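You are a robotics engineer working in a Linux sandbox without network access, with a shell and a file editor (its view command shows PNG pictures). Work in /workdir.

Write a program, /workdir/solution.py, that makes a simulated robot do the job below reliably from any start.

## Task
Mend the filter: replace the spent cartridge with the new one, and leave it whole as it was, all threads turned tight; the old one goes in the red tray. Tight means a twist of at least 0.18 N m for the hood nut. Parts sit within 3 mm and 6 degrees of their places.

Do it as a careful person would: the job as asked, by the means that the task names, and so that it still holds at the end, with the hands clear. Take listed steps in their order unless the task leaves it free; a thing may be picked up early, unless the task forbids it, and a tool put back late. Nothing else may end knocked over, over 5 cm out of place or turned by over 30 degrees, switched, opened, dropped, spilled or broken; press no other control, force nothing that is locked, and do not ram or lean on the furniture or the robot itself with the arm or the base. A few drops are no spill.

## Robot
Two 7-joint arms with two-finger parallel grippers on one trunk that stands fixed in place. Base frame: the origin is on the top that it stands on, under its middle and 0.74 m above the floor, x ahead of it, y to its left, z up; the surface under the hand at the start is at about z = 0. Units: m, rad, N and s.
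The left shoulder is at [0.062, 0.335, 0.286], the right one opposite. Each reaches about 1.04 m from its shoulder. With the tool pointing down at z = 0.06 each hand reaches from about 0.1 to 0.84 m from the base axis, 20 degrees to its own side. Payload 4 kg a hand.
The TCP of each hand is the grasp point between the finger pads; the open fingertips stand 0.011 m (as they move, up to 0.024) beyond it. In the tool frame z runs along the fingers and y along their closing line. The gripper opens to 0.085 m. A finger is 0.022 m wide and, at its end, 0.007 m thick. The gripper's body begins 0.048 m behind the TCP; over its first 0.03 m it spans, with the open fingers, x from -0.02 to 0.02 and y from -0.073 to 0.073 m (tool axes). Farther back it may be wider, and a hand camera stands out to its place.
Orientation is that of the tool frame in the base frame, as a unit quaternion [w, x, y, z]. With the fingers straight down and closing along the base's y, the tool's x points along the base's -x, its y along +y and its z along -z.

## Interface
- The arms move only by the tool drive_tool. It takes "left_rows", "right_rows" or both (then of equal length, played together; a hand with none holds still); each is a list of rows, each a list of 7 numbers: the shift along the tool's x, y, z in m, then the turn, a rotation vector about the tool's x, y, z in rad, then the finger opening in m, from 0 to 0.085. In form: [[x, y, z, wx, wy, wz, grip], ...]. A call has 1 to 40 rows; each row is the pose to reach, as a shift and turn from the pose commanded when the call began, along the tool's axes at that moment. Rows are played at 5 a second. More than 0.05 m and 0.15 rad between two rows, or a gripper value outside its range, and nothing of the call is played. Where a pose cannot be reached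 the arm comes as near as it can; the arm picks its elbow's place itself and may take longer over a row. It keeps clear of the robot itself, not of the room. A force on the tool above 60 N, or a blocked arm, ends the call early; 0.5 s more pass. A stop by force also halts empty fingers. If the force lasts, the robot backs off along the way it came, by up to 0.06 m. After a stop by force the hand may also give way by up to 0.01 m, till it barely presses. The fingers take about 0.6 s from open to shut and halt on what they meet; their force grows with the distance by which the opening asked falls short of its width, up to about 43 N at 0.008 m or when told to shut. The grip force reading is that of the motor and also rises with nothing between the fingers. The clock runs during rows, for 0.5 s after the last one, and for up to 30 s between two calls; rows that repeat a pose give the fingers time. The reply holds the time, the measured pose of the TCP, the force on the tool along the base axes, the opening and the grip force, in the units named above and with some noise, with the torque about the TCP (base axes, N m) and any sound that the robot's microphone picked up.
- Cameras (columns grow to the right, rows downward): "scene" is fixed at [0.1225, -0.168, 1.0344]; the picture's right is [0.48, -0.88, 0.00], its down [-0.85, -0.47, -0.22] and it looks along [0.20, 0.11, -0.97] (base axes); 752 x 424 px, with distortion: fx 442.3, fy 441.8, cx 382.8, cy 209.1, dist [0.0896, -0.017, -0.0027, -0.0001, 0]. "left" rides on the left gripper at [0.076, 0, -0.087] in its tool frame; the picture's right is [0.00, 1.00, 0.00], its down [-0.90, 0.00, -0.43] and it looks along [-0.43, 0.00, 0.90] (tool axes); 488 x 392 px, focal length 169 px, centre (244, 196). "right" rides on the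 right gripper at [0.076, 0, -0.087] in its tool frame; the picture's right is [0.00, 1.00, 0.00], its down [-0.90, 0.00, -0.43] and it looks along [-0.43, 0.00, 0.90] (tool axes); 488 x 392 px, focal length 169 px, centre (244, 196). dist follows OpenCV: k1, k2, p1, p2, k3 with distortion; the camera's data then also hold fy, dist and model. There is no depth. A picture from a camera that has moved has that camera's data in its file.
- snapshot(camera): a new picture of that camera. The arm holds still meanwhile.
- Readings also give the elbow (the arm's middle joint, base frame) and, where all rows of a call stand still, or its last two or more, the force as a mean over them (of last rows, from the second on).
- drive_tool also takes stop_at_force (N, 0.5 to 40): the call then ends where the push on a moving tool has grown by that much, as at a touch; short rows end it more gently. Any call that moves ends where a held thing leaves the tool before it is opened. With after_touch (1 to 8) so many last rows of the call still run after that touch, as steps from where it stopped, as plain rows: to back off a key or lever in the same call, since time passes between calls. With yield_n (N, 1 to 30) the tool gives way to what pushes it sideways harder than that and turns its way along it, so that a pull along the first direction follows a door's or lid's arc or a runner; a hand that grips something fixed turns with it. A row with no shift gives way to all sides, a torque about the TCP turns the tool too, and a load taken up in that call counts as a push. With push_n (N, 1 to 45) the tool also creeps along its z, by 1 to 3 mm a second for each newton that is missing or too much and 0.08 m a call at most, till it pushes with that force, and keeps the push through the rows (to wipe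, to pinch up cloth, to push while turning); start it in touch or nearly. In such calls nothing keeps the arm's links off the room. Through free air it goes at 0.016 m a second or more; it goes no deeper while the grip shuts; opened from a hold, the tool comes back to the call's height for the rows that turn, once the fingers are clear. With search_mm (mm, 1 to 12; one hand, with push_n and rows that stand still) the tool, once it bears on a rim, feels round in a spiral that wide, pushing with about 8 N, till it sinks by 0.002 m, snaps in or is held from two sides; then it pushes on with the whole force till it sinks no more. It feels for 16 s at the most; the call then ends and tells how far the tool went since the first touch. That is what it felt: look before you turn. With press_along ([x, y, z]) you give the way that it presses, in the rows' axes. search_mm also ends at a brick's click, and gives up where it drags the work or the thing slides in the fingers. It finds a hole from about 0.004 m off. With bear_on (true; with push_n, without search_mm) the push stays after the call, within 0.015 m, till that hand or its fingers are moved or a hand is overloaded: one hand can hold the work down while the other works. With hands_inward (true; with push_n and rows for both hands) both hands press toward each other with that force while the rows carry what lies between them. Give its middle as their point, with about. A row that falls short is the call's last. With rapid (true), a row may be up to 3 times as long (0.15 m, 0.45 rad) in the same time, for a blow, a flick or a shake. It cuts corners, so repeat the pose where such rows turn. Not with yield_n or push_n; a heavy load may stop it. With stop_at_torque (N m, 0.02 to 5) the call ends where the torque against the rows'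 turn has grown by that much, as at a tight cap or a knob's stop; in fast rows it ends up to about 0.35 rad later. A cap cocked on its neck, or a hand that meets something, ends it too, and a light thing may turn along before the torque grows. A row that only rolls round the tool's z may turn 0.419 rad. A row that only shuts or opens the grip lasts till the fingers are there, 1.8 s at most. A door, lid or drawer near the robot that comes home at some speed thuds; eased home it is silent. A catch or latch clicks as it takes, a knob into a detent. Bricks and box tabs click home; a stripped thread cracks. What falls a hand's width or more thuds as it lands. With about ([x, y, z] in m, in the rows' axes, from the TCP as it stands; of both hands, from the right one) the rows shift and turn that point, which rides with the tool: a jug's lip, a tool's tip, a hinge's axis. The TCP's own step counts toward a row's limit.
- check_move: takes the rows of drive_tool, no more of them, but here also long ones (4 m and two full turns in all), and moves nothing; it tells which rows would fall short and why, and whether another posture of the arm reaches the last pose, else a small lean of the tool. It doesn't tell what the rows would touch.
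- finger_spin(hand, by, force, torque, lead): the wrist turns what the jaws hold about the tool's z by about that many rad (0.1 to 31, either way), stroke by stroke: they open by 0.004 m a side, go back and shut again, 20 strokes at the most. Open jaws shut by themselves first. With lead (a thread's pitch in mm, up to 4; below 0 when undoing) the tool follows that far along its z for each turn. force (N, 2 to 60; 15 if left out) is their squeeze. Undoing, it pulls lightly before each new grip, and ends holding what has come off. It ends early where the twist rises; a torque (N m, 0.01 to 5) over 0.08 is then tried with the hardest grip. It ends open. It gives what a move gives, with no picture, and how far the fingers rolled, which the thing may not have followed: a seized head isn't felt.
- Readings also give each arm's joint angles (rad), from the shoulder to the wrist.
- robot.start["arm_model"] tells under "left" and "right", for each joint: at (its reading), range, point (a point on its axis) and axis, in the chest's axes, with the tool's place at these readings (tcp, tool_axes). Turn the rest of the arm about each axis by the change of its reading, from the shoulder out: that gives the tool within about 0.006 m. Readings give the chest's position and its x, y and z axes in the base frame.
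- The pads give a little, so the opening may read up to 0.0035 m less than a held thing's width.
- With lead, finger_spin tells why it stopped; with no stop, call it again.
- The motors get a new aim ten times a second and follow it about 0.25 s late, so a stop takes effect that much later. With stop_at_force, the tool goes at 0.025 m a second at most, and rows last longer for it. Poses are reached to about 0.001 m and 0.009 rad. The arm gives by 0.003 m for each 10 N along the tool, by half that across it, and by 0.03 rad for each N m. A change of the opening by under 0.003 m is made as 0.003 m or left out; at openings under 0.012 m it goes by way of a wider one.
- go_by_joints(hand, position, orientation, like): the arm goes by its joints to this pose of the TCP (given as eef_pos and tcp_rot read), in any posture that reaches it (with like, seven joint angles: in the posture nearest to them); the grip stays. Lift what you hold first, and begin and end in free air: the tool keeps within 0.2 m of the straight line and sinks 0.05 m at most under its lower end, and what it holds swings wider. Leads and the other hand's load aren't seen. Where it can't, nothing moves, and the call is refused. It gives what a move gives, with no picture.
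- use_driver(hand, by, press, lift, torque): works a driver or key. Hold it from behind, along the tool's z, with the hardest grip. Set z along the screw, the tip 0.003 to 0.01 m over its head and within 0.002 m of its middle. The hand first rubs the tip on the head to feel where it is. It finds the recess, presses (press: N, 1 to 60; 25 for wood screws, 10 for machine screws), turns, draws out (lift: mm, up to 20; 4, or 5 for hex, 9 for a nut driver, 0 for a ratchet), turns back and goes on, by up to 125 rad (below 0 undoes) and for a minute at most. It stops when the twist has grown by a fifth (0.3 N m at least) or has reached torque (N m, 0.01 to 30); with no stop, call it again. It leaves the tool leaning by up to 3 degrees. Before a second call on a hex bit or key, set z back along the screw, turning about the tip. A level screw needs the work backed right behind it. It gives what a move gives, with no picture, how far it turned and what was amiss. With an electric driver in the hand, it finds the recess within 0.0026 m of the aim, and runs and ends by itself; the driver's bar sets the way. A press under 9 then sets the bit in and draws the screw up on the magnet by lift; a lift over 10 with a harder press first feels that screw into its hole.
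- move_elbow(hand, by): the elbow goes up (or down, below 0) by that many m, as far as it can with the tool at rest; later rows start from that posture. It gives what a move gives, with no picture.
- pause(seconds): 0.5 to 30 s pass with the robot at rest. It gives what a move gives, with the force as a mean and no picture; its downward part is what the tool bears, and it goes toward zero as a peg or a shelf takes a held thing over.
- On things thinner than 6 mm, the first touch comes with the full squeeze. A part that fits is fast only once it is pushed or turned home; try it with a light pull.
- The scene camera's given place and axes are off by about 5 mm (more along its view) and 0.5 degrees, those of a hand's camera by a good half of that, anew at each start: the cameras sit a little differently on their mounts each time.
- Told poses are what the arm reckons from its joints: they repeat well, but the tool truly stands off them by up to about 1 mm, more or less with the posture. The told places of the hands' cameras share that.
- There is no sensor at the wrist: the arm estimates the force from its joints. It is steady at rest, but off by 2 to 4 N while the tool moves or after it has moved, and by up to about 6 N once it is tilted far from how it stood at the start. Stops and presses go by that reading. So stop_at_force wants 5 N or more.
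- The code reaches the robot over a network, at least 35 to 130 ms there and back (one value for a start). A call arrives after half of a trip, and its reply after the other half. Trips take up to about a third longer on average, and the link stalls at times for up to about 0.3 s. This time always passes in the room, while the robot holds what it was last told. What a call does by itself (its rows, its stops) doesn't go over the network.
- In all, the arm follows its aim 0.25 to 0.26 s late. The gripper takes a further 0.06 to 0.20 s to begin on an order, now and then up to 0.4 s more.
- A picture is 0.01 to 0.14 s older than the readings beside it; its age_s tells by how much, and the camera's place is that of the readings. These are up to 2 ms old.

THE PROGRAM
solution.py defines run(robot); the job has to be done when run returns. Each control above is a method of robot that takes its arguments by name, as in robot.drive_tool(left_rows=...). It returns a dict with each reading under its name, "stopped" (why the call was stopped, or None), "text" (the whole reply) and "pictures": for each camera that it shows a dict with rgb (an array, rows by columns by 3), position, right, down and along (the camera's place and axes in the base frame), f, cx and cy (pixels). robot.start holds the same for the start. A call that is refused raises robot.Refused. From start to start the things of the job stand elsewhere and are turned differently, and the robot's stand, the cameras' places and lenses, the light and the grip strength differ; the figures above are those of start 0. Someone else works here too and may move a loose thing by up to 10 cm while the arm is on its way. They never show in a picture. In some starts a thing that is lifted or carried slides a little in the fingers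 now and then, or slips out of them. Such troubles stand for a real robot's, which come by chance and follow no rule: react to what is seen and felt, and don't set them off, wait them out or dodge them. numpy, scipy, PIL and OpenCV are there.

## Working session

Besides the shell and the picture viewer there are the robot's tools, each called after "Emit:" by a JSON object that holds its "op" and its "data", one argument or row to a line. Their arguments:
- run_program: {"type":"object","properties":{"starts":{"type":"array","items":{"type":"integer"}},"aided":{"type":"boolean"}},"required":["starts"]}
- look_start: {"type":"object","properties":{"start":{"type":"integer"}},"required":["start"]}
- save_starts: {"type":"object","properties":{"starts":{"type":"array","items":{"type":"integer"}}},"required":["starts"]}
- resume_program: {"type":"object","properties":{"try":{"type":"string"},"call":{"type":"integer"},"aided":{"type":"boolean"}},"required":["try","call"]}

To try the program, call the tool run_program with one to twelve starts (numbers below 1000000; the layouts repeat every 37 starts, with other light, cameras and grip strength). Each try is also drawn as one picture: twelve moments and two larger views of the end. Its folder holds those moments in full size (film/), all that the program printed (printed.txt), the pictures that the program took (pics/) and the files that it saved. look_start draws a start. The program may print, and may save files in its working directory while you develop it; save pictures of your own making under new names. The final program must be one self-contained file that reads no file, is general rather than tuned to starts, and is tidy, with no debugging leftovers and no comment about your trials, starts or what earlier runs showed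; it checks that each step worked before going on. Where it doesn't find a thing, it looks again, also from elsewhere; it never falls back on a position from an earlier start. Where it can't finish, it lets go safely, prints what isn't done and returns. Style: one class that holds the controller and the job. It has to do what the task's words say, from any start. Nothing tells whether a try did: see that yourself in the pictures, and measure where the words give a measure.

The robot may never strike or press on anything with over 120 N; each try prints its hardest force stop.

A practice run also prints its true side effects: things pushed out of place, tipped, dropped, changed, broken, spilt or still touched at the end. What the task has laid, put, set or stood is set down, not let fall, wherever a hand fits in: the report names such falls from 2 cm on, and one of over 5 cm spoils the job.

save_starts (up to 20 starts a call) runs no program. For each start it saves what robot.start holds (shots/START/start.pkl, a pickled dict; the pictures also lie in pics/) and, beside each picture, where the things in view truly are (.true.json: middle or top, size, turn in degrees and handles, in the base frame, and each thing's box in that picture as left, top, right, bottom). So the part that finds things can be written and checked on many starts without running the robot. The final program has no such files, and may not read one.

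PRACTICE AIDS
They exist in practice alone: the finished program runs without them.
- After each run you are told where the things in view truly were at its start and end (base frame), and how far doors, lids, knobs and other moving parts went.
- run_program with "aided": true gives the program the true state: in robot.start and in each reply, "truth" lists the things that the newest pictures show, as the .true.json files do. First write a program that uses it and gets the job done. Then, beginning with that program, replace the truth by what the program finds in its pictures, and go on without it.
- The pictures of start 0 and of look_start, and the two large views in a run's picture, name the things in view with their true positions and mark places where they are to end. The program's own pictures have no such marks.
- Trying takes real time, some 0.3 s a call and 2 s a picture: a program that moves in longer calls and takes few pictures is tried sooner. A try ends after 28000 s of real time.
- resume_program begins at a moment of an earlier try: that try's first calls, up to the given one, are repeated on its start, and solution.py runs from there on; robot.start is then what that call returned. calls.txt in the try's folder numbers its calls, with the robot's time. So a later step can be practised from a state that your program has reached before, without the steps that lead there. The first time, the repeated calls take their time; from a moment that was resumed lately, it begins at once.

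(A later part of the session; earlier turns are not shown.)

```bash
cd /workdir; cat dev/vis.py
```

```text
"""Replaces the spent cartridge of the fume filter and screws the hood back on."""
from types import SimpleNamespace as Record

import cv2
import numpy as np
from scipy.spatial import KDTree
from scipy.spatial.transform import Rotation

MM = 1e-3
TURN = 2 * np.pi


# ---------------------------------------------------------------- poses (4 x 4 matrices)

def spin(vector):
    return Rotation.from_rotvec(vector).as_matrix()


def frame(position=(0, 0, 0), axes=None):
    pose = np.eye(4)
    pose[:3, 3] = position
    if axes is not None:
        pose[:3, :3] = axes
    return pose


def upright(x=0.0, y=0.0, z=0.0, yaw=0.0):
    return frame((x, y, z), spin((0, 0, yaw)))


def turned(pose, yaw):
    """The pose turned about the vertical through its own origin."""
    return frame(pose[:3, 3], spin((0, 0, yaw)) @ pose[:3, :3])


def blend(poses, weights=None):
    poses = np.array(poses)
    return frame(np.average(poses[:, :3, 3], 0, weights), Rotation.from_matrix(poses[:, :3, :3]).mean(weights).as_matrix())


def apply(pose, points):
    return np.asarray(points) @ pose[:3, :3].T + pose[:3, 3]


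def slant(pose):
    """How far a pose's z axis leans from the vertical, be it up or down."""
    return np.arccos(min(abs(pose[2, 2]), 1))


def heading(pose):
    return np.arctan2(pose[1, 0], pose[0, 0])


def wrap(angle, period=TURN):
    return (angle + period / 2) % period - period / 2


def gap(a, b):
    """The level distance between two poses."""
    return np.linalg.norm(a[:2, 3] - b[:2, 3])


def ramp(x, zero, one):
    return np.clip((x - zero) / (one - zero), 0, 1)


# ---------------------------------------------------------------- shapes of the parts (mm)

TABLE, HAND, VAGUE, BLUE, ORANGE, RED, TAN, GREEN, DARK, GREY, PALE, BLACK, LETTERS, BRIGHT = range(14)
# Each colour as log red/green, log blue/green and log brightness, against the table's grey.
TINT = np.array([(0, 0, 0), (0, 0, -1), (0, 0, 0), (-0.22, 0.23, -0.5), (0.57, -0.5, -0.5), (0.87, 0, -0.5),
                 (0.15, -0.28, -0.2), (-0.18, -0.16, -0.5), (0, 0.04, -0.9), (0, 0.04, -0.9), (0, 0, 0.1),
                 (0, 0.04, -1.7)])
# Hue and its tolerance in degrees, and the least saturation.
HUES = {BLUE: (134, 25, 0.18), ORANGE: (-41, 17, 0.42), RED: (0, 8, 0.45), TAN: (-62, 13, 0.2), GREEN: (-138, 25, 0.15)}


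def box(colour, x0, x1, y0, y1, z0, z1):
    (x0, x1), (y0, y1) = sorted((x0, x1)), sorted((y0, y1))
    return colour, np.array([[x0, y0], [x1, y0], [x1, y1], [x0, y1]], float), z0, z1


def drum(colour, radius, z0, z1, x=0.0, sides=20):
    angles = np.arange(sides) * TURN / sides
    return colour, np.c_[x + radius * np.cos(angles), radius * np.sin(angles)], z0, z1


def shape(solids, spacing=2.5):
    """Turns coloured prisms into bounding planes, for casting rays, and into points along their edges."""
    planes, first, corners, points, tangents = [], [], [], [], []
    for _, polygon, z0, z1 in solids:
        first.append(len(planes))
        planes += [(0, 0, 1, z1), (0, 0, -1, -z0)]
        for a, b in zip(polygon, np.roll(polygon, -1, 0)):
            normal = np.array([b[1] - a[1], a[0] - b[0]]) / np.linalg.norm(b - a)
            planes.append((*normal, 0, normal @ a))
            corners += [(*a, z0), (*a, z1)]
            for p, q in np.array([((*a, z0), (*b, z0)), ((*a, z1), (*b, z1)), ((*a, z0), (*a, z1))]):
                length = np.linalg.norm(q - p)
                count = int(length / spacing + 0.5)
                points += [p + (k + 0.5) / count * (q - p) for k in range(count)]
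                tangents += [(q - p) / length] * count
    planes = np.array(planes, float)
    return Record(normals=planes[:, :3], offsets=planes[:, 3] * MM, first=np.array(first),
                  owner=np.searchsorted(first, np.arange(len(planes)), "right") - 1,
                  colours=np.array([solid[0] for solid in solids]), corners=np.array(corners) * MM,
                  points=np.array(points).reshape(-1, 3) * MM, tangents=np.array(tangents).reshape(-1, 3))


def both(solids):
    return solids(1) + solids(-1)


CELLS = [box(DARK, x - 4.65, x + 4.65, y - 4.65, y + 4.65, 56, 56.05)
         for x in np.arange(-1.5, 2) * 11.25 for y in np.arange(-1.5, 2) * 11.25]
KEY = box(VAGUE, -3, 3, 25, 29, 0, 34)
SHAPES = {
    "tub": shape([box(BLUE, -70.4, 70.4, -40.4, 40.8, 0, 8.3), box(BLUE, -31, 31, -30.6, -26, 8.3, 46),
                  box(BLUE, -31, 31, 31, 34.8, 8.3, 46)]
                 + both(lambda k: [box(BLUE, 26 * k, 31 * k, -26, 31, 8.3, 46), box(BLUE, 5 * k, 26 * k, 26, 31, 8.3, 46),
                                   box(BLUE, 31 * k, 66.6 * k, -8.5, 8.5, 8.3, 46), drum(VAGUE, 3.4, 46, 66, 58 * k, 8)])),
    "hood": shape([box(ORANGE, -30.8, 30.8, -30.8, 30.8, 0, 21.8), box(ORANGE, -23.9, 23.9, -23.8, 23.8, 21.8, 40),
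                   box(VAGUE, -21.5, 21.5, -21.5, 21.5, 40, 40.05)]
                  + both(lambda k: [box(ORANGE, 30.8 * k, 66.9 * k, -8.9, 8.9, 0, 6), drum(VAGUE, 4, 6, 6.05, 58 * k, 8)])),
    "nut": shape([drum(GREY, 12.55, 28.9, 41), drum(GREY, 7.75, 0, 28.9), drum(BLACK, 3.4, 41, 41.05, sides=12)]),
    "new cartridge": shape([box(PALE, -25.1, 25.1, -25.1, 25.1, 0, 56), box(GREEN, -21, 21, -25.15, -25.1, 40.2, 53.8),
                            box(DARK, -22, 22, -22, 22, -0.05, 0), KEY] + CELLS),
    "spent cartridge": shape([box(TAN, -25.1, 25.1, -25.1, 25.1, 0, 56), box(VAGUE, -22, 22, -22, 22, -0.05, 0), KEY]),
    "tray": shape([box(RED, -60, 60, -50, 50, 0, 4)]
                  + both(lambda k: [box(RED, 61 * k, 65 * k, -46, 46, 0, 25), box(RED, -56, 56, 51 * k, 55 * k, 0, 25)])),
    "leaflet": shape([box(PALE, -210, 210, 0, 297, -3, 0), box(BLUE, -190, -85, 148, 195, 0, 0.1),
                      box(BLUE, -52, 52, 25, 62, 0, 0.1), box(ORANGE, -25, 30, 62, 98, 0, 0.1),
                      box(BLUE, 73, 195, 25, 93, 0, 0.1), box(ORANGE, 107, 161, 32, 86, 0, 0.2),
                      box(ORANGE, 115, 160, 185, 212, 0, 0.1)], spacing=12),
}
GRID = shape([box(PALE, -25.1, 25.1, -25.1, 25.1, 55.9, 56)] + CELLS)
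LEANING = frame(axes=spin((np.radians(60), 0, 0)))
# How each part is searched for: its telling colours, points of the first of them, the size of that patch and the step,
# the turn that repeats the part, and the least likeness and share of its outline that count as a find.
LOOKS = {
    "tub": Record(colours=(BLUE,), anchors=[(0, 0, 20)], size=50, step=8, period=np.pi, sure=(0.6, 0.35)),
    "hood": Record(colours=(ORANGE,), anchors=[(0, 0, 25)], size=30, step=6, period=np.pi, sure=(0.6, 0.35)),
    "nut": Record(colours=(GREY,), anchors=[(0, 0, 30)], size=12, step=4, period=TURN, sure=(0.45, 0.6)),
    "new cartridge": Record(colours=(DARK,), anchors=[(0, 0, 56)], size=16, step=2, period=np.pi / 2, sure=(0.48, 0.4)),
    "spent cartridge": Record(colours=(TAN,), anchors=[(0, 0, 40)], size=25, step=6, period=np.pi / 2, sure=(0.6, 0.35)),
    "tray": Record(colours=(RED,), anchors=[(0, 0, 12)], size=45, step=8, period=np.pi, sure=(0.8, 0)),
    "leaflet": Record(colours=(ORANGE, PALE), anchors=[(134, 59, 0), (3, 80, 0)], size=22, step=8, period=TURN, sure=(0.42, 0.3)),
}
# The colour that tells a fallen part, and the size of that patch.
FALLEN = {"hood": (ORANGE, 30), "nut": (GREY, 14), "new cartridge": (BRIGHT, 26), "spent cartridge": (TAN, 26)}
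# The label that tells a keyed part's front: its colour, the least share of that, and where it is.
LABELS = {"tub": Record(colour=LETTERS, least=0.15, x=(-22, 22), y=-30.6, z=(24, 41)),
          "new cartridge": Record(colour=GREEN, least=0.15, x=(-20, 20), y=-25.1, z=(41, 53))}


def part(kind, pose=None, **more):
    return Record(kind=kind, shape=SHAPES[kind], pose=pose, **{"mounted": False, "fallen": False, "oriented": False, **more})


def lowest(thing, pose):
    return apply(pose, thing.shape.corners)[:, 2].min()


def besides(things, group):
    return [thing for thing in things if all(thing is not member for member in group)]


def place(group, pose):
    """Moves a group of parts as one, so that the first of them is at a pose."""
    motion = pose @ np.linalg.inv(group[0].pose)
    for thing in group:
        thing.pose = motion @ thing.pose


def fingertip(width):
    """How far the fingertips stand beyond the TCP at an opening."""
    return 0.0243 - 0.0572 * (0.996 - np.sqrt(1 - (width / 0.1143 - 0.087) ** 2))


def gripper(tool, width):
    """The gripper and its camera, a little oversize."""
    w, tip = width / 2 / MM, fingertip(width) / MM
    solids = [box(HAND, -21, 21, -60, 60, -80, -54), box(HAND, 45, 100, -25, 25, -130, -66)] + both(lambda k: [
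        box(HAND, -12, 12, k * w, k * (w + 14), tip - 40, tip + 1),
        box(HAND, -15, 15, k * (w + 3), k * (w + 33), -60, tip - 38),
        box(HAND, -20, 20, k * max(w - 3, 4), k * (w + 17), -60, tip - 42),
        box(HAND, -20, 20, k * w * 0.75, k * (w + 38), -70, tip - 56)])
    return Record(shape=shape(solids, spacing=1e3), pose=tool)


def clearance(thing, points):
    """About how far the nearest of some points is from a thing; below 0 where one is inside."""
    body = thing.shape
    beyond = apply(np.linalg.inv(thing.pose), points) @ body.normals.T - body.offsets
    return np.maximum.reduceat(beyond, body.first, 1).min()


# ---------------------------------------------------------------- pictures

def make_view(picture, mount=np.eye(4), screens=()):
    """A picture without distortion, with its colours measured against the table; screens are what rides on the hand."""
    rgb = picture["rgb"]
    focal = np.array([picture["f"], picture.get("fy") or picture["f"]], float)
    centre = np.array([picture["cx"], picture["cy"]]) - 0.5
    if picture.get("dist") is not None:
        matrix = np.array([[focal[0], 0, centre[0]], [0, focal[1], centre[1]], [0, 0, 1]])
        rgb = cv2.undistort(rgb, matrix, np.array(picture["dist"], float))
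    rgb = rgb.astype(np.float32)
    axes = Rotation.from_matrix(np.array([picture["right"], picture["down"], picture["along"]]).T).as_matrix()
    told = frame(picture["position"], axes)
    log = np.log(cv2.GaussianBlur(rgb, (0, 0), 0.6) + 8)
    tint = np.dstack([log[..., 0] - log[..., 1], log[..., 2] - log[..., 1], log.mean(2)])
    grey = (np.abs(tint[..., :2]) < 0.3).all(2) & (tint[..., 2] > 4.3) & (tint[..., 2] < 5.25)
    tint -= np.median(tint[grey] if grey.any() else tint.reshape(-1, 3), 0)
    return Record(rgb=rgb, tint=tint, focal=focal, centre=centre, told=told, pose=told @ mount, screens=list(screens))


def project(view, points):
    seen = (points - view.pose[:3, 3]) @ view.pose[:3, :3]
    return seen[..., :2] / np.maximum(seen[..., 2:], 1e-3) * view.focal + view.centre


def rays(view, pixels):
    return np.c_[(pixels - view.centre) / view.focal, np.ones(len(pixels))] @ view.pose[:3, :3].T


def sample(image, pixels):
    pixels = np.ascontiguousarray(pixels, np.float32)
    if pixels.ndim == 2:
        return cv2.remap(image, pixels[None], None, cv2.INTER_LINEAR)[0]
    return cv2.remap(image, pixels, None, cv2.INTER_LINEAR)


def lattice(*spans):
    return np.stack(np.meshgrid(*spans), -1)


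def cast(view, things, pixels):
    """Depth, colour and normal of the first surface behind each pixel, be it a thing's or the table's."""
    eye, ways = view.pose[:3, 3], rays(view, pixels)
    depth = np.minimum(eye[2] / np.maximum(-ways[:, 2], 1e-6), 10.0)
    colour, normal = np.full(len(ways), TABLE), np.tile([0.0, 0, 1], (len(ways), 1))
    for thing in things:
        body = thing.shape
        normals = body.normals @ thing.pose[:3, :3].T
        slope = ways @ normals.T
        slope[np.abs(slope) < 1e-9] = 1e-9
        reach = (body.offsets - normals @ (eye - thing.pose[:3, 3])) / slope
        entry = np.where(slope < 0, reach, -1.0)
        near = np.maximum.reduceat(entry, body.first, 1)
        far = np.minimum.reduceat(np.where(slope > 0, reach, 1e9), body.first, 1)
        near[(near >= far) | (near < 0)] = 1e9
        hit = np.flatnonzero(near.min(1) < depth)
        solid = near[hit].argmin(1)
        face = np.where(body.owner == solid[:, None], entry[hit], -2).argmax(1)
        depth[hit], colour[hit], normal[hit] = near[hit, solid], body.colours[solid], normals[face]
    return Record(depth=depth, colour=colour, normal=normal, point=eye + ways * depth[:, None])


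def likeness(view, colour):
    """How much each pixel looks like a colour, from 0 to 1."""
    red, blue, light = np.moveaxis(view.tint, 2, 0)
    saturation = np.hypot(red, blue)
    if colour == DARK:
        return ramp(saturation, 0.35, 0.2) * ramp(light, 0.5, -1.3)
    if colour == GREY:
        return ramp(saturation, 0.35, 0.2) * ramp(cv2.morphologyEx(light, cv2.MORPH_BLACKHAT, np.ones((45, 45))), 0.1, 0.45)
    if colour == BRIGHT:
        plain = ((saturation < 0.14) & (light > -0.6) & (light < 0.3)).astype(np.float32)
        light = light - cv2.blur(light * plain, (91, 91)) / (cv2.blur(plain, (91, 91)) + 1e-3)
        stark = np.maximum(ramp(light, 0.15, 0.35), ramp(light, -0.5, -0.8)) * ramp(saturation, 0.25, 0.15)
        return cv2.morphologyEx(np.maximum(stark, likeness(view, GREEN)), cv2.MORPH_CLOSE, np.ones((3, 3)))
    if colour == LETTERS:
        return ramp(cv2.morphologyEx(light + (2 * blue - red) / 3, cv2.MORPH_TOPHAT, np.ones((5, 5))), 0.1, 0.3)
    if colour == PALE:
        return ramp(saturation, 0.2, 0.1) * ramp(light, -0.6, 0.4)
    hue, tolerance, least = HUES[colour]
    off = np.abs(wrap(np.degrees(np.arctan2(blue, red)) - hue, 360))
    return ramp(off, 1.6 * tolerance, tolerance) * ramp(saturation, 0.55 * least, least)


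def open_pixels(view, screens):
    """1 where none of the screens is in the picture, else 0."""
    height, width = view.rgb.shape[:2]
    pixels = lattice(np.arange(1.5, width, 4), np.arange(1.5, height, 4))
    free = cast(view, screens, pixels.reshape(-1, 2)).colour.reshape(pixels.shape[:2]) == TABLE
    free = cv2.resize(free.astype(np.float32), (width, height), interpolation=cv2.INTER_NEAREST)
    return free * (view.rgb.max(2) > 0)


# ---------------------------------------------------------------- finding a part by its colours

def colour_maps(view, colours, screens):
    layers = [open_pixels(view, screens)] + [cv2.GaussianBlur(likeness(view, c), (0, 0), 0.7) for c in colours]
    return Record(view=view, colours=colours, image=np.dstack(layers).astype(np.float32))


def agreement(maps, group, shifts):
    """How well the colours of a group of parts agree with a picture's, for each of some shifts of the group."""
    corners = project(maps.view, np.vstack([apply(t.pose, t.shape.corners) for t in group]))
    low, high = corners.min(0), corners.max(0)
    bare = group[0].shape is GRID
    margin = 0 if bare else 0.15 * (high - low).max()
    hit = cast(maps.view, group, lattice(*np.linspace(low - margin, high + margin, 26).T).reshape(-1, 2))
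    if BRIGHT in maps.colours:
        hit.colour = np.where(hit.colour == TABLE, TABLE, np.where(hit.normal[:, 2] > 0.6, BRIGHT, VAGUE))
    used = (hit.colour != VAGUE) & ~(bare & (hit.colour == TABLE))
    if used.sum() < 20:
        return np.zeros(len(shifts))
    seen = sample(maps.image, project(maps.view, hit.point[used] + shifts[:, None]))
    weight = seen[..., 0]
    total = weight.sum(1, keepdims=True) + 1e-6
    scores = 0
    for k, colour in enumerate(maps.colours):
        wanted = (hit.colour[used] == colour) | ((colour == GREY) & (hit.colour[used] == BLACK))
        a, b = (x - (weight * x).sum(1, keepdims=True) / total for x in (wanted[None], seen[..., k + 1]))
        spread = ((weight * a * a).sum(1) + 1e-6) * ((weight * b * b).sum(1) + 0.004 * total[:, 0])
        scores = scores + (weight * a * b).sum(1) / np.sqrt(spread) * ramp(weight @ wanted / max(wanted.sum(), 1), 0.1, 0.6)
    return scores / len(maps.colours)


def blobs(all_maps, looks, height, centre, radius, count):
    """The places at a height and near a centre where a patch of the first colour stands out."""
    cell = max(0.0015, 0.5 * looks.step * MM)
    span = np.arange(-radius, radius, cell)
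    places = np.dstack([lattice(centre[0] + span, centre[1] + span), np.full((len(span),) * 2, height)])
    seen = np.array([sample(maps.image, project(maps.view, places)) for maps in all_maps])
    plan = seen[..., 1]
    if all_maps[0].colours[0] == DARK:
        plan = np.array([cv2.morphologyEx(-layer, cv2.MORPH_TOPHAT, np.ones((5, 5))) for layer in plan])
    plan = (plan * seen[..., 0]).sum(0) / np.maximum(seen[..., 0].sum(0), (len(all_maps) + 1) / 2)
    sigma = 0.7 * looks.size * MM / cell
    peak = cv2.GaussianBlur(plan, (0, 0), sigma) - cv2.GaussianBlur(plan, (0, 0), 2 * sigma)
    tops = np.argwhere((peak == cv2.dilate(peak, np.ones((int(2 * sigma) | 1,) * 2))) & (peak > 0.008))
    return [places[i, j] for i, j in sorted(tops, key=lambda ij: -peak[tuple(ij)])[:count]]


def search(view, group, screens, centre=None, radius=0.0):
    """The likeliest poses on the table for the first of a group of parts, each with its likeness.

    It is sought within the radius of the centre, or else right around where it is thought to be."""
    lead = group[0]
    looks = LOOKS[lead.kind]
    colours = list(dict.fromkeys(c for t in group if t is lead or t.kind == "tub" for c in LOOKS[t.kind].colours))
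    maps = colour_maps(view, colours, screens)
    rides = [(GRID if t.kind == "new cartridge" and t is lead else t.shape, np.linalg.inv(lead.pose) @ t.pose) for t in group]
    span = np.arange(-4, 5) if looks.step > 3 else np.arange(-8, 9)
    steps = lattice(span, span, [0]).reshape(-1, 3) * looks.step * MM

    def best(poses, shifts):
        scores = np.array([agreement(maps, [Record(shape=body, pose=pose @ ride) for body, ride in rides], shifts) for pose in poses])
        i, j = np.unravel_index(scores.argmax(), scores.shape)
        return scores[i, j], frame(shifts[j]) @ poses[i]

    def polish(pose, scale):
        return best([turned(pose, yaw * scale) for yaw in yaws(0.25, 0.12)], steps * scale)

    def yaws(most, step):
        return [0] if lead.kind == "nut" else np.arange(-int(most / step), int(most / step) + 1) * step

    starts = [polish(lead.pose, 1.0)[1]] if centre is None else []
    for anchor in np.array(looks.anchors) * MM if centre is not None else ():
        poses = [turned(lead.pose, yaw) for yaw in yaws(looks.period / 2 + 0.08, 0.16)]
        for blob in blobs([maps], looks, apply(lead.pose, anchor)[2], centre, radius, 6):
            starts.append(best([frame(blob - apply(pose, anchor)) @ pose for pose in poses], steps)[1])
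    found = sorted((polish(polish(pose, 0.5)[1], 0.2) for pose in starts), key=lambda r: -r[0])[:3]
    return found + ([best([lead.pose], np.zeros((1, 3)))] if centre is None else [])


def search_fallen(views, thing, screens, centre, radius):
    """The likeliest poses, in any attitude and at any height, for a part that has fallen near a centre."""
    colour, size = FALLEN[thing.kind]
    all_maps = [colour_maps(view, [colour], view.screens + screens) for view in views]
    middle = frame((0, 0, thing.shape.corners[:, 2].max() / 2))
    steps = lattice(*[np.arange(-2, 3)] * 3).reshape(-1, 3) * size * MM / 4
    chance = np.random.default_rng(0)

    def best(pose, scale):
        """Shifts a pose of the part's middle to where it agrees best."""
        foot = pose @ np.linalg.inv(middle)
        shifts = steps * scale + (0, 0, max(-lowest(thing, foot), 0))
        shifts = shifts[shifts[:, 2] >= -lowest(thing, foot) - MM]
        scores = np.mean([agreement(maps, [Record(shape=thing.shape, pose=frame(shifts[0]) @ foot)], shifts - shifts[0])
                          for maps in all_maps], 0)
        return scores.max(), frame(shifts[scores.argmax()]) @ pose

    def climb(found, count, scale):
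        for _ in range(count):
            found = max(found, best(found[1] @ frame(axes=spin(chance.normal(0, 0.3 * scale, 3))), scale), key=lambda r: r[0])
        return found

    attitudes = [spin((0, 0, yaw)) @ spin((tip, 0, 0)) for tip in (0, np.pi / 2, np.pi) for yaw in np.arange(0, TURN, 0.4)]
    attitudes += list(Rotation.random(40, random_state=0).as_matrix())
    places = [blob for height in (0.02, 0.06) for blob in blobs(all_maps, Record(size=size, step=4), height, centre, radius, 2)]
    found = [best(frame(blob, axes), 1.0) for blob in places for axes in attitudes]
    for keep, count, scale in ((12, 8, 0.6), (6, 12, 0.3), (3, 15, 0.12)):
        found = [climb(one, count, scale) for one in sorted(found, key=lambda r: -r[0])[:keep]]
    return [(score, pose @ np.linalg.inv(middle)) for score, pose in found]


def face_up(views, thing, pose):
    """The ways of turning a cartridge within its outline that are worth trying."""
    middle = frame((0, 0, 0.028))
    poses = [pose @ middle @ frame(axes=axes) @ np.linalg.inv(middle) for axes in Rotation.create_group("O").as_matrix()]
    if thing.kind == "spent cartridge":
        return sorted(poses, key=lambda pose: -round(pose[2, 2], 6))[:12:4]
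    all_maps = [colour_maps(view, [DARK, GREEN], view.screens) for view in views]
    return [max(poses, key=lambda pose: sum(agreement(maps, [part(thing.kind, pose)], np.zeros((1, 3)))[0] for maps in all_maps))]


def label_share(view, scene, kind, pose):
    """How much of a part's label shows where it would be at this pose."""
    label = LABELS[kind]
    x, z = lattice(np.linspace(*label.x, 20), np.linspace(*label.z, 5)).reshape(-1, 2).T
    points = apply(pose, np.c_[x, np.full(len(x), label.y), z] * MM)
    pixels = project(view, points)
    way = view.pose[:3, 3] - points.mean(0)
    if -way @ pose[:3, 1] < 0.15 * np.linalg.norm(way):
        return 0.0
    shows = np.linalg.norm(cast(view, scene + view.screens, pixels).point - points, axis=1) < 0.02
    return (sample(likeness(view, label.colour).astype(np.float32), pixels).ravel() * shows).mean()


def bare_table(view, places):
    """Which of these level places show as plain table."""
    light = cv2.GaussianBlur(view.tint[..., 2], (0, 0), 0.8)
    rough = cv2.morphologyEx(light, cv2.MORPH_GRADIENT, np.ones((3, 3)))
    plain = (np.hypot(view.tint[..., 0], view.tint[..., 1]) < 0.14) & (light > -0.6) & (light < 0.3) & (rough < 0.12)
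    points = np.dstack([places, np.zeros(places.shape[:2])])
    near = np.linalg.norm(points - view.pose[:3, 3], axis=2) < 0.003 * view.focal[0]
    return near & (sample(plain * open_pixels(view, view.screens), project(view, points)) > 0.9)


# ---------------------------------------------------------------- measuring a part by its edges

def outline(view, scene, thing):
    """The points on a part's edges that show in the picture, with their normals and the colours on both sides."""
    points = apply(thing.pose, thing.shape.points)
    pixels = project(view, points)
    along = project(view, points + thing.shape.tangents @ thing.pose[:3, :3].T * MM) - pixels
    length = np.linalg.norm(along, axis=1)
    depth = (points - view.pose[:3, 3]) @ view.pose[:3, 2]
    facing = length * depth / view.focal[0] / MM
    inside = (pixels > 4).all(1) & (pixels < np.array(view.rgb.shape[1::-1]) - 5).all(1)
    k = np.flatnonzero(inside & (depth > 0.02) & (facing > 0.3))
    across = along[k][:, ::-1] * (1, -1) / length[k, None]
    a, b = (cast(view, scene + view.screens, pixels[k] + side * across) for side in (-0.05, 0.05))
    ridge = ((a.normal * b.normal).sum(1) < 0.8) & (((b.normal - a.normal) * (b.point - a.point)).sum(1) > 0)
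    shows = (np.abs(np.minimum(a.depth, b.depth) - depth[k]) < 0.0006) \
        & ((a.colour != b.colour) | (np.abs(a.depth - b.depth) > 0.002) | ridge) \
        & ~np.isin(a.colour, (HAND, VAGUE)) & ~np.isin(b.colour, (HAND, VAGUE))
    k = k[shows]
    return Record(points=points[k], pixels=pixels[k], across=across[shows], change=TINT[b.colour[shows]] - TINT[a.colour[shows]],
                  weight=np.minimum(facing[k], 1))


def match(view, edge, reach):
    """How many pixels across from each outline point a fitting edge lies in the picture, and how clear it is."""
    offsets = np.arange(-reach - 2, reach + 2.01, 0.5)
    line = edge.pixels[:, None] + offsets[:, None] * edge.across[:, None]
    rgb = sum(sample(view.rgb, line + k * edge.across[:, None, ::-1] * (1, -1)) for k in (-1, 0, 1)) / 3
    slope = np.sqrt(((rgb[:, 2:] - rgb[:, :-2]) ** 2).mean(2))
    tint = sample(view.tint, line)
    change, wanted = tint[:, 8:] - tint[:, :-8], edge.change.copy()
    wanted[np.hypot(wanted[:, 0], wanted[:, 1]) > 0.1, 2] = 0
    fitting = ramp((change * wanted[:, None]).sum(2) / ((wanted ** 2).sum(1)[:, None] + 1e-6), 0.1, 0.35)
    crease = np.linalg.norm(wanted, axis=1) < 0.15
    fitting[crease] = 0.6 * ramp(np.hypot(change[crease, :, 0], change[crease, :, 1]), 0.35, 0.15)
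    here, before, after, offsets = slope[:, 3:-3], slope[:, 2:-4], slope[:, 4:-2], offsets[4:-4]
    clear = fitting * here ** 2 / (here ** 2 + 36) * ((here >= before) & (here > after))
    pick = np.arange(len(clear)), (clear * np.sqrt(here) * np.exp(-(offsets / reach) ** 2)).argmax(1)
    here, before, after = here[pick], before[pick], after[pick]
    return offsets[pick[1]] + 0.25 * np.clip((after - before) / np.maximum(2 * here - before - after, 1e-3), -1, 1), clear[pick]


def fit(views, scene, movers, reaches=(4, 3, 2, 2, 1.5)):
    """Moves groups of parts or cameras till the parts' outlines lie on the edges in the pictures.

    Each mover is a group and how far it is likely to be off, along and about its axes. Each moved part is left with
    `fitted`, the share of its outline that was found."""
    spread = np.concatenate([np.array(s, float) for _, s in movers]) + 1e-7
    total = np.zeros(len(spread))
    things = [t for t in scene if any(t is member for group, _ in movers for member in group)]
    for reach in reaches:
        slopes, offsets, weights = [np.zeros((0, len(spread)))], [np.zeros(0)], [np.zeros(0)]
        for thing in things:
            found = shown = 0.0
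            for view in views:
                edge = outline(view, scene, thing)
                if not len(edge.points):
                    continue
                offset, clear = match(view, edge, reach)
                seen = (edge.points - view.pose[:3, 3]) @ view.pose[:3, :3]
                across = edge.across * view.focal
                pull = np.c_[across, -(across * seen[:, :2]).sum(1) / seen[:, 2]] / seen[:, 2:] @ view.pose[:3, :3].T
                slope = np.zeros((len(pull), len(spread)))
                for i, (group, _) in enumerate(movers):
                    for member, anchor, sign in ((thing, group[0].pose, 1), (view, view.pose, -1)):
                        if any(member is other for other in group):
                            lever = np.cross(edge.points - anchor[:3, 3], pull)
                            slope[:, 6 * i:6 * i + 6] = sign * np.c_[pull @ anchor[:3, :3], lever @ anchor[:3, :3]]
                slopes.append(slope)
                offsets.append(offset)
                weights.append(clear * edge.weight)
                found += edge.weight @ ((clear > 0.2) & (np.abs(offset) < 1))
                shown += edge.weight.sum()
            thing.fitted = found / max(shown, 20)
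        slope, offset, weight = np.vstack(slopes), np.concatenate(offsets), np.concatenate(weights)
        step = np.zeros(len(spread))
        for soft in np.geomspace(reach, 0.3 * reach, 6):
            w = weight / (1 + ((offset - slope @ step) / soft) ** 2) ** 2
            step = np.linalg.solve(slope.T @ (slope * w[:, None]) + np.diag(spread ** -2.0),
                                   slope.T @ (w * offset) - total / spread ** 2)
        total += step
        for (group, _), change in zip(movers, step.reshape(-1, 6)):
            motion = frame(change[:3], spin(change[3:]))
            shared = group[0].pose @ motion @ np.linalg.inv(group[0].pose)
            for member in group:
                member.pose = shared @ member.pose if hasattr(member, "shape") else member.pose @ motion
```

```bash
cd /workdir; sed -n 1,470p dev/job.py
```

```text
# ---------------------------------------------------------------- the robot and its job

DOWN = frame(axes=np.diag([1.0, -1.0, -1.0]))
ASIDE = frame((0.045, 0, 0))            # from here, the camera has a free view of what was under the empty hand
BEHIND = frame((-0.075, 0, 0))          # and from here, of what was under the part in the hand
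SHORT = frame((0, 0, -0.035))           # from here on, the fingers go straight along their length
WRIST, NEAR, FAR = 0.31, 0.26, 0.72     # the wrist's distance from the TCP, and its limits from the shoulder
SWING = 0.75 * np.pi                    # how far the hand rolls to either side; at 0 its camera points outward
HOVER = 0.14                            # the empty hand clears the filter at this height
LEVEL = (0.01, 0.01, 0, 0, 0, 0.1)      # how a part that stands on the table may be off
LOOSE = (0.004,) * 3 + (0.1,) * 3       # and one that has fallen
PITCH, THREAD = 0.001, 0.006            # the thread's pitch, and how far a nut runs on it
TIGHT, MARGIN = 0.18, 0.07              # the twist that counts as tight, and how much more is asked for
BEARING = 15                            # the push on a nut that keeps the filter from turning along
ENTRY = {"nut": 0.008, "hood": 0.02, "new cartridge": 0.038}  # how far a part goes down over its studs or into the tub


def grips(sides, width, jaws, ends, keep_upright=True):
    """Ways to take a part: from each of its like sides, with the fingers leaning by the given degrees from straight down
    and ending at the given place (mm). `rest` is how the part is then laid down, as nearly upright as may be."""
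    width, jaws = width * MM, np.array(jaws, float)
    opening = min(1.2 * width + 0.009, 0.082)
    hand = gripper(np.eye(4), opening).shape
    found = []
    for lean, end in ends.items():
        along, down = (spin((-np.radians(angle), 0, 0)) @ (0, 0, -1) for angle in (lean, lean // 90 * 90))
        rest = frame(axes=[jaws, np.cross(jaws, down), -down]) if lean >= 90 else np.eye(4)
        detour = 3.5 * np.radians(lean) if keep_upright else 2.0 * (lean % 90 > 0)
        for yaw in np.arange(sides) * TURN / sides:
            for y in (jaws, -jaws):
                pose = frame(np.array(end) * MM - fingertip(width) * along, np.c_[np.cross(y, along), y, along])
                found.append(Record(pose=upright(yaw=yaw) @ pose, rest=rest @ upright(yaw=-yaw), lean=lean, detour=detour,
                                    width=width, opening=opening, hand=hand))
    return found


ROUND_CARTRIDGE = {0: (0, 0, 40), 45: (0, 8, 36), 90: (0, 10, 28), 135: (0, 8, 20), 180: (0, 0, 16)}
GRIPS = {"nut": grips(12, 24, (1, 0, 0), {0: (0, 0, 26.4), 45: (0, -2.8, 32.2), 90: (0, -5, 35)})
         + grips(12, 15.5, (1, 0, 0), {135: (0, -2.8, 15.8), 180: (0, 0, 17)}),
         "hood": grips(1, 62, (0, 1, 0), {0: (0, 0, 7.7), 180: (0, 0, 16)})
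         + grips(2, 62, (1, 0, 0), {45: (0, 15, 15), 90: (0, 14, 13), 135: (0, 18, 19)}),
         "new cartridge": grips(4, 50, (1, 0, 0), ROUND_CARTRIDGE) + grips(4, 56, (0, 0, 1), {90: (0, 10, 28)}),
         "spent cartridge": grips(4, 50, (1, 0, 0), ROUND_CARTRIDGE, False) + grips(4, 56, (0, 0, 1), {90: (0, 10, 28)}, False)}
NUT_GRIP = GRIPS["nut"][0]


def above(pose, height):
    return frame((*pose[:2, 3], height), pose[:3, :3])


def lifted(pose, rise):
    return above(pose, pose[2, 3] + rise)


def levelled(pose, height=0.0):
    return upright(*pose[:2, 3], height, heading(pose))


def misfit(a, b):
    """How far two poses lie apart across the table, for a part about 0.1 m long."""
    return gap(a, b) + 0.05 * Rotation.from_matrix(a[:3, :3] @ b[:3, :3].T).magnitude()


class FilterJob:
    """Takes the filter apart, changes its cartridge and builds it up again. What goes amiss raises RuntimeError."""

    def __init__(self, robot):
        self.robot = robot
        start = robot.start
        self.arms = []
        for name in ("left", "right"):
            model = start["arm_model"][name]
            self.arms.append(Record(name=name, opening=min(start[name + "_width"], 0.085), mount=None, bias=np.zeros(3),
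                                    shoulder=start["chest position"] + np.array(model["point"][1]) @ start["chest axes"],
                                    sense=np.sign(np.dot(model["axis"][6], model["tool_axes"][2]))))
        self.arm, self.held, self.hold, self.grip = None, None, None, None
        self.note(start)
        for arm in self.arms:
            arm.goal, arm.camera = arm.tool, np.linalg.inv(arm.tool) @ make_view(start["pictures"][arm.name]).told
        # A part's seat is its place in the tub's frame; it is mounted while it sits there.
        self.tub = part("tub", seat=np.eye(4), mounted=True)
        self.hood = part("hood", seat=upright(z=0.046), mounted=True)
        self.nuts = [part("nut", seat=upright(x, 0, 0.052), mounted=True) for x in (0.058, -0.058)]
        self.spent = part("spent cartridge", seat=upright(z=0.008), mounted=True)
        self.new = part("new cartridge", seat=upright(z=0.008))
        self.tray = part("tray")
        self.leaflet = part("leaflet")
        self.parts = [self.hood, self.tub, *self.nuts, self.spent, self.new, self.tray, self.leaflet]
        self.surveyed, self.bad_spots, self.shunned, self.home = [], [], [], None

    # ------------------------------------------------------------ the job

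    def run(self):
        steps = [("find the parts", self.survey),
                 ("take the first nut off", self.put_aside, self.nuts[0]),
                 ("take the second nut off", self.put_aside, self.nuts[1]),
                 ("take the hood off", self.put_aside, self.hood),
                 ("put the spent cartridge in the tray", self.discard),
                 ("put the new cartridge in", self.put_on, self.new),
                 ("put the hood on", self.put_on, self.hood),
                 ("put the first nut on", self.put_on, self.nuts[0]),
                 ("tighten the first nut", self.tighten, self.nuts[0]),
                 ("put the second nut on", self.put_on, self.nuts[1]),
                 ("tighten the second nut", self.tighten, self.nuts[1]),
                 ("set the filter straight", self.straighten),
                 ("check the result", self.inspect)]
        for k, (name, *step) in enumerate(steps):
            if not self.insist(name, *step):
                self.give_up()
                print("Not done:", "; ".join(later[0] for later in steps[k:]))
                return
        print("The filter is mended.")

    def insist(self, name, step, *things):
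        for attempt in range(8):
            try:
                if attempt:
                    self.draw_back()
                step(*things)
                return True
            except (RuntimeError, self.robot.Refused) as trouble:
                print(f"While trying to {name}: {trouble}")
        return False

    def give_up(self):
        for step in (self.draw_back, self.park):
            try:
                step()
            except (RuntimeError, self.robot.Refused) as trouble:
                print(f"While letting go: {trouble}")

    def survey(self):
        """Finds the parts, and measures the filter and the hand's camera against each other."""
        pictures = self.robot.start["pictures"]
        self.surveyed = [make_view(pictures["scene"])] + [
            make_view(pictures[arm.name], screens=[gripper(arm.tool, arm.width)]) for arm in self.arms]
        for thing in (self.leaflet, self.tub, self.tray, self.new):
            if thing.pose is None:
                self.spot(thing, self.surveyed, 0.8)
        self.choose_arm(self.tub, self.tray, self.new)
        for thing in (self.tray, self.new):
            if thing.pose is None and not self.spot(thing, self.surveyed[3:], 0.8):
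                self.seek(thing)
        self.choose_arm(self.tub, self.tray, self.new)

    def put_aside(self, thing):
        if thing.mounted:
            self.pick(thing, self.tub)
        self.stand_up(thing)

    def stand_up(self, thing):
        """Leaves a part standing on the table; one that has fallen over is righted a quarter turn at a time."""
        for _ in range(7):
            self.park()
            if thing.fallen:
                self.locate(thing)
            if not thing.fallen:
                return
            self.pick(thing, thing)
        raise RuntimeError(f"the {thing.kind} doesn't come to stand upright")

    def discard(self):
        if self.held is not self.spent:
            if self.spent.fallen:
                self.locate(self.spent)
            self.pick(self.spent, self.tray)

        def ground():
            out = self.tray.pose[:2, 3] - self.arm.shoulder[:2]
            reach = np.linalg.norm(out)
            shift = np.clip(np.clip(reach, NEAR, FAR - 0.03) - reach, -0.017, 0.017) * out / reach
            floor = upright(*shift, 0.004) @ self.tray.pose
            return min((turned(floor, k * TURN / 4) for k in range(4)), key=lambda pose: self.strain(self.laying(pose)))

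        self.hover(self.tray, lambda: self.laying(ground()))
        self.set_down(ground())
        if self.spent.fallen:
            self.locate(self.spent)
        if np.abs(apply(np.linalg.inv(self.tray.pose), self.middle(self.spent))).max() > 0.042:
            raise RuntimeError("the spent cartridge isn't in the tray")

    def put_on(self, thing):
        """Sets a part on its seat, or a nut on its stud."""
        if thing is self.new and not self.tub.oriented:
            self.park()
            self.orient(self.tub)
        if self.held is not thing or thing.fallen:
            self.stand_up(thing)
            self.pick(thing, self.tub, thing.seat)
        rest, entry = THREAD if thing.kind == "nut" else 0, ENTRY[thing.kind]

        def aim():
            seat = lifted(self.tub.pose @ thing.seat, rest)
            if thing.kind != "nut":
                return self.carrying(seat)
            across = heading(seat) + TURN / 4 + heading(self.hold)
            return self.handiest([self.carrying(upright(*seat[:3, 3], across + k * np.pi)) for k in (0, 1)])

        self.hover(self.tub, aim)
        if thing is self.new and not self.tub.oriented:
            raise RuntimeError("the tub has been moved")
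        self.travel(aim())
        self.gauge(self.look(), self.tub, 0.003)
        for k in range(6):
            self.move(lifted(aim(), entry + 0.006), step=0.012)
            self.gauge(self.look(), self.tub, 0.003)
            probe = frame(spin((0, 0, 2.4 * k)) @ (0.0006 * (k > 1), 0, 0)) @ aim()
            self.move(lifted(probe, entry + 0.003))
            if self.bear_down(probe):
                break
            self.move(lifted(self.arm.tool, 0.005), step=0.003)
        else:
            raise RuntimeError(f"the {thing.kind} doesn't go into its place")
        thing.mounted, self.held = True, None
        thing.pose = lifted(self.tub.pose @ thing.seat, rest)
        self.release()
        if not self.seated(thing):
            thing.mounted, thing.fallen = False, True
            raise RuntimeError(f"the {thing.kind} doesn't sit in its place")

    def seated(self, thing):
        view = self.look()
        if not self.spot(self.tub, [view]):
            view = self.hover(self.tub, lambda: self.over(self.tub.pose))
        seat = thing.pose
        fit([view], self.scene(), [([thing], (0.002, 0.002, 0.002, 0.02, 0.02, 0.05))])
        off = np.linalg.norm(thing.pose[:3, 3] - seat[:3, 3])
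        thing.pose = seat
        return thing.fitted > 0.4 and off < 0.003

    def straighten(self):
        """Slides the filter back to where it stood, if turning the nuts has shifted it."""
        self.hover(self.tub, lambda: self.over(self.tub.pose))
        if misfit(self.tub.pose, self.home) > 0.02:
            self.grasp(self.hood, self.home @ self.hood.seat)
            hold = np.linalg.inv(self.arm.tool) @ self.tub.pose
            self.move(self.home @ np.linalg.inv(hold), step=0.006, turn=0.05, stop_at_force=15)
            place(self.group(self.tub), levelled(self.arm.tool @ hold) @ self.hood.seat)
            self.release()
            self.home = self.tub.pose

    def inspect(self):
        self.hover(self.tub, lambda: self.handiest([self.over(self.tub.pose, yaw=heading(self.tub.pose) + k * TURN / 4)
                                                    for k in (-1, 1)]))
        for thing in (self.hood, *self.nuts):
            if not self.seated(thing):
                raise RuntimeError(f"the {thing.kind} doesn't sit in its place")
        self.move(self.leaned(above(self.arm.tool, 0.22)))

    # ------------------------------------------------------------ the nuts

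    def roll(self, angle, opening, turn=0.4, sink=(0.0, 0.0), **options):
        """Sets the opening, then rolls the hand clockwise about its own axis while it sinks from one depth to another."""
        first = int(opening == self.arm.opening and angle != 0)
        self.arm.opening = opening
        shares = np.linspace(0, 1, int(np.ceil(abs(angle) / turn)) + 1)[first:]
        if self.drive([frame((0, 0, np.interp(t, (0, 1), sink)), spin((0, 0, angle * t))) for t in shares], **options):
            raise RuntimeError("the hand was stopped while it rolled")

    def rise(self, nut):
        return nut.pose[2, 3] - nut.seat[2, 3]

    def round_nut(self, nut, swing):
        return self.over(nut.pose, nut.pose[2, 3] + NUT_GRIP.pose[2, 3], swing=swing)

    def regrip(self, nut, swing):
        """Lets go of a nut on its stud, rolls back and closes on it anew, centred by eye."""
        if abs(self.swing() - swing) > 0.1:
            self.roll(self.swing() - swing, NUT_GRIP.opening)
            self.gauge(self.look(), self.tub)
            self.move(self.round_nut(nut, swing))
        self.squeeze(nut, 0.021)

    def stroke(self, nut, angle, **options):
        """Turns the gripped nut along its thread; the hand leans on it a little, so that the filter stays put."""
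        sink, lean = PITCH * angle / TURN, 0.0 if "push_n" in options else 0.0012
        nut.pose = above(nut.pose, nut.seat[2, 3] + np.clip(self.rise(nut) - sink, 0, THREAD))
        self.roll(angle, self.arm.opening, sink=(lean, lean + sink), **{"turn": 0.3, **options})

    def unscrew(self, nut):
        """Undoes a nut, and ends holding it just over its stud."""
        self.grip = NUT_GRIP
        self.hover(nut, lambda: self.round_nut(nut, -SWING), True)
        self.reach_for(nut, lambda: self.round_nut(nut, -SWING))
        if self.rise(nut) < 0.0001:
            self.squeeze(nut, 0.0)
            self.stroke(nut, -0.8, turn=0.1, push_n=BEARING)
        for _ in range(int((THREAD - self.rise(nut)) / PITCH * np.pi / SWING) + 2):
            self.regrip(nut, -SWING)
            self.stroke(nut, -2 * SWING)
        self.take(nut)
        self.move(lifted(self.arm.goal, 0.012), step=0.004)
        group = self.group(self.tub)
        before = group[0].pose
        fit([self.look()], self.scene(), [(group, (0.004, 0.004, 0.004, 0.05, 0.05, 0.05))], (6, 4, 3, 2, 1.5))
        rise = (self.tub.pose @ nut.seat)[2, 3] - nut.seat[2, 3]
        place(group, before)
        if rise > 0.004:
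            self.move(lifted(self.arm.goal, -0.012), step=0.003)
            nut.mounted, nut.pose = True, lifted(self.tub.pose @ nut.seat, THREAD - PITCH)
            self.release()
            raise RuntimeError("the nut still held its stud")

    def tighten(self, nut):
        """Runs a nut down, then bears on it and turns it in small steps till the twist is enough."""
        self.grip = NUT_GRIP
        self.hover(nut, lambda: self.round_nut(nut, SWING), True)
        self.reach_for(nut, lambda: self.round_nut(nut, SWING))
        while self.rise(nut) > 1.2 * PITCH:
            self.regrip(nut, SWING)
            self.stroke(nut, 2 * SWING)
        readings, slides = [], 0
        for _ in range(8):
            self.regrip(nut, SWING)
            self.roll(0, 0.0)
            while self.swing() > -SWING:
                before = heading(self.tub.pose)
                self.stroke(nut, 0.21, turn=0.07, push_n=BEARING)
                readings.append(self.arm.twist)
                if not self.spot(self.tub, [self.look()]):
                    raise RuntimeError("the filter isn't seen under the hand")
                slid = wrap(before - heading(self.tub.pose)) > 0.04
                slides += slid
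                if slid or readings[-1] - np.percentile(readings, 40) > TIGHT + MARGIN:
                    break
            # The reading has an offset that stays while the arm is at rest: what drops as the fingers open is the twist.
            self.roll(0, NUT_GRIP.opening)
            twist = readings[-1] - self.arm.twist
            # Pressed on the table like this, the filter itself turns only under a twist well above the one asked for.
            if twist > TIGHT + MARGIN or slides > 1:
                print(f"A nut is tight; the twist on it read {twist:.2f} N m.")
                nut.pose = self.tub.pose @ nut.seat
                self.release()
                return
        raise RuntimeError("the nut doesn't get tight")

    # ------------------------------------------------------------ taking and leaving parts

    def pick(self, thing, to, seat=None):
        """Takes a part up, held so that the same hand can bring it to another part, or to a seat on that."""
        self.choose_arm(thing, to)
        if thing.kind == "nut" and thing.mounted:
            self.unscrew(thing)
        else:
            self.grasp(thing, None if seat is None or thing.kind == "nut" else to.pose @ seat)
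            self.take(thing)
        self.move(self.leaned(above(self.arm.goal, self.safe_height())), step=0.012)

    def grasp(self, thing, goal):
        """Closes the fingers on a part, in a way that also suits the pose it is to be brought to."""
        def cost(grip):
            there = 0 if goal is None else self.strain(goal @ grip.pose) - self.strain(thing.pose @ grip.pose)
            return self.awkwardness(thing, thing.pose, grip) + max(there, 0)

        def aim():
            self.grip = min((grip for grip in GRIPS[thing.kind] if thing.fallen or grip.lean == 0), key=cost)
            return self.leaned(thing.pose @ self.grip.pose)

        for _ in range(3):
            if thing is self.new and not (thing.oriented or thing.fallen):
                self.orient(thing)
            self.hover(thing, aim, True)
            if thing is not self.new or thing.oriented or thing.fallen:
                break
        else:
            raise RuntimeError(f"the {thing.kind} doesn't stay where it is")
        hold = np.linalg.inv(thing.pose) @ aim()
        self.reach_for(thing, lambda: thing.pose @ hold)
        self.squeeze(thing, self.grip.width - 0.008)
        self.gauge(self.look(), thing)

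    def reach_for(self, thing, aim):
        """Lowers the open hand round a part."""
        if misfit(aim() @ SHORT, self.arm.tool) > 0.002:
            self.move(above(aim() @ SHORT, self.arm.tool[2, 3]))
        for short in (SHORT, np.eye(4)):
            if self.feel(aim() @ short, 0.005, 10):
                self.shunned.append(aim())
                raise RuntimeError(f"the fingers met something on their way to the {thing.kind}")
            self.gauge(self.look(), thing)
        self.move(aim())

    def squeeze(self, thing, opening):
        self.roll(0, opening)
        if not -0.0025 < self.arm.width - self.grip.width < 0.0055:
            raise RuntimeError(f"the fingers didn't close on the {thing.kind}")

    def take(self, thing):
        self.held, self.hold, thing.mounted = thing, np.linalg.inv(self.arm.tool) @ thing.pose, False

    def carrying(self, pose):
        """The tool's pose that puts the held part at a pose."""
        return pose @ np.linalg.inv(self.hold)

    def bear_down(self, tool):
        """Lowers the held part till it bears, and tells whether that was at the given pose of the tool."""
        for _ in range(3):
            height = self.arm.tool[2, 3]
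            if not self.move(lifted(tool, -0.007), step=0.002, stop_at_force=7):
                return False
            if self.arm.tool[2, 3] < tool[2, 3] + 0.0025:
                return True
            if self.arm.tool[2, 3] > height - 0.006:
                return False
        return False

    def laying(self, ground):
        """The tool's pose that lays the held part down, as its grip allows, at a pose on a level surface."""
        rest = ground @ self.grip.rest
        rest[:2, 3] -= self.middle(self.held, rest)[:2] - ground[:2, 3]
        tool = self.leaned(self.carrying(rest), strict=False)
        return lifted(tool, ground[2, 3] - lowest(self.held, tool @ self.hold))

    def set_down(self, ground):
        thing = self.held
        self.travel(self.laying(ground))
        self.gauge(self.look())
        tool = self.laying(ground)
        if self.feel(lifted(tool, 0.008), 0.005, 10) or not self.bear_down(tool):
            raise RuntimeError(f"the {thing.kind} didn't come to rest where it should")
        self.release()
        thing.fallen = self.grip.lean >= 90
        if not thing.fallen:
            thing.pose = levelled(thing.pose, ground[2, 3])
            thing.fallen = not self.spot(thing, [self.look()])

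    def release(self):
        self.held = None
        if self.arm.opening < self.arm.width - 0.001:
            self.roll(0, min(self.arm.width + 0.016, 0.085))
        if slant(self.arm.tool) > 0.3 and self.arm.tool[2, 3] < HOVER - 0.01:
            self.move(self.arm.tool @ SHORT, step=0.015)
        self.move(above(self.arm.tool, max(self.arm.tool[2, 3], HOVER)), step=0.015)

    def park(self):
        """Lays the held part on a free spot of the table, so that it can be taken again."""
        thing = self.held
        if thing is None:
            return

        def cost(ground):
            tool = self.laying(ground)
            later = [self.awkwardness(thing, tool @ self.hold, grip) for grip in GRIPS[thing.kind] if self.grip.lean >= 90]
            return self.strain(tool) + self.crowding(tool, self.grip, thing) + min(later, default=0) + 10 * gap(ground, self.tub.pose)

        ground = min((upright(*spot, 0, k * TURN / 12) for spot in self.free_spots(thing) for k in range(12)), key=cost)
        self.bad_spots.append(ground[:2, 3])
        self.set_down(ground)
        self.bad_spots.pop()

    def free_spots(self, thing):
        """A few bare places near the filter, with as much room as may be for a part and for the hand that takes it."""
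        wanted = {"nut": 0.06, "hood": 0.095}.get(thing.kind, 0.08) + 0.03 * (self.grip.lean > 0)
        span = np.arange(-0.4, 0.4, 0.005)
        places = lattice(span, span) + self.tub.pose[:2, 3]
        free = np.any([bare_table(view, places) for view in self.surveyed], 0)
        clear = cv2.distanceTransform(free.astype(np.uint8), cv2.DIST_L2, 5)[::3, ::3].ravel() * 0.005
        places = places[::3, ::3].reshape(-1, 2)
        near = KDTree(self.outlines([thing])[:, :2]).query(places)[0]
        room = np.minimum.reduce([clear + 0.02, near, [self.room(np.r_[p, 0]) for p in places]])
        reach = np.linalg.norm(places - self.arm.shoulder[:2], axis=1)
        cost = np.linalg.norm(places - self.tub.pose[:2, 3], axis=1) + 10 * np.maximum(wanted - room, 0)
        good = (room > 0.04) & (reach > NEAR + 0.03) & (reach < FAR - 0.04) & (places[:, 0] > 0.1)
        spots = []
        for spot in places[good][np.argsort(cost[good])]:
            if len(spots) < 4 and all(np.linalg.norm(spot - p) > 0.05 for p in spots + self.bad_spots):
                spots.append(spot)
        if not spots:
```

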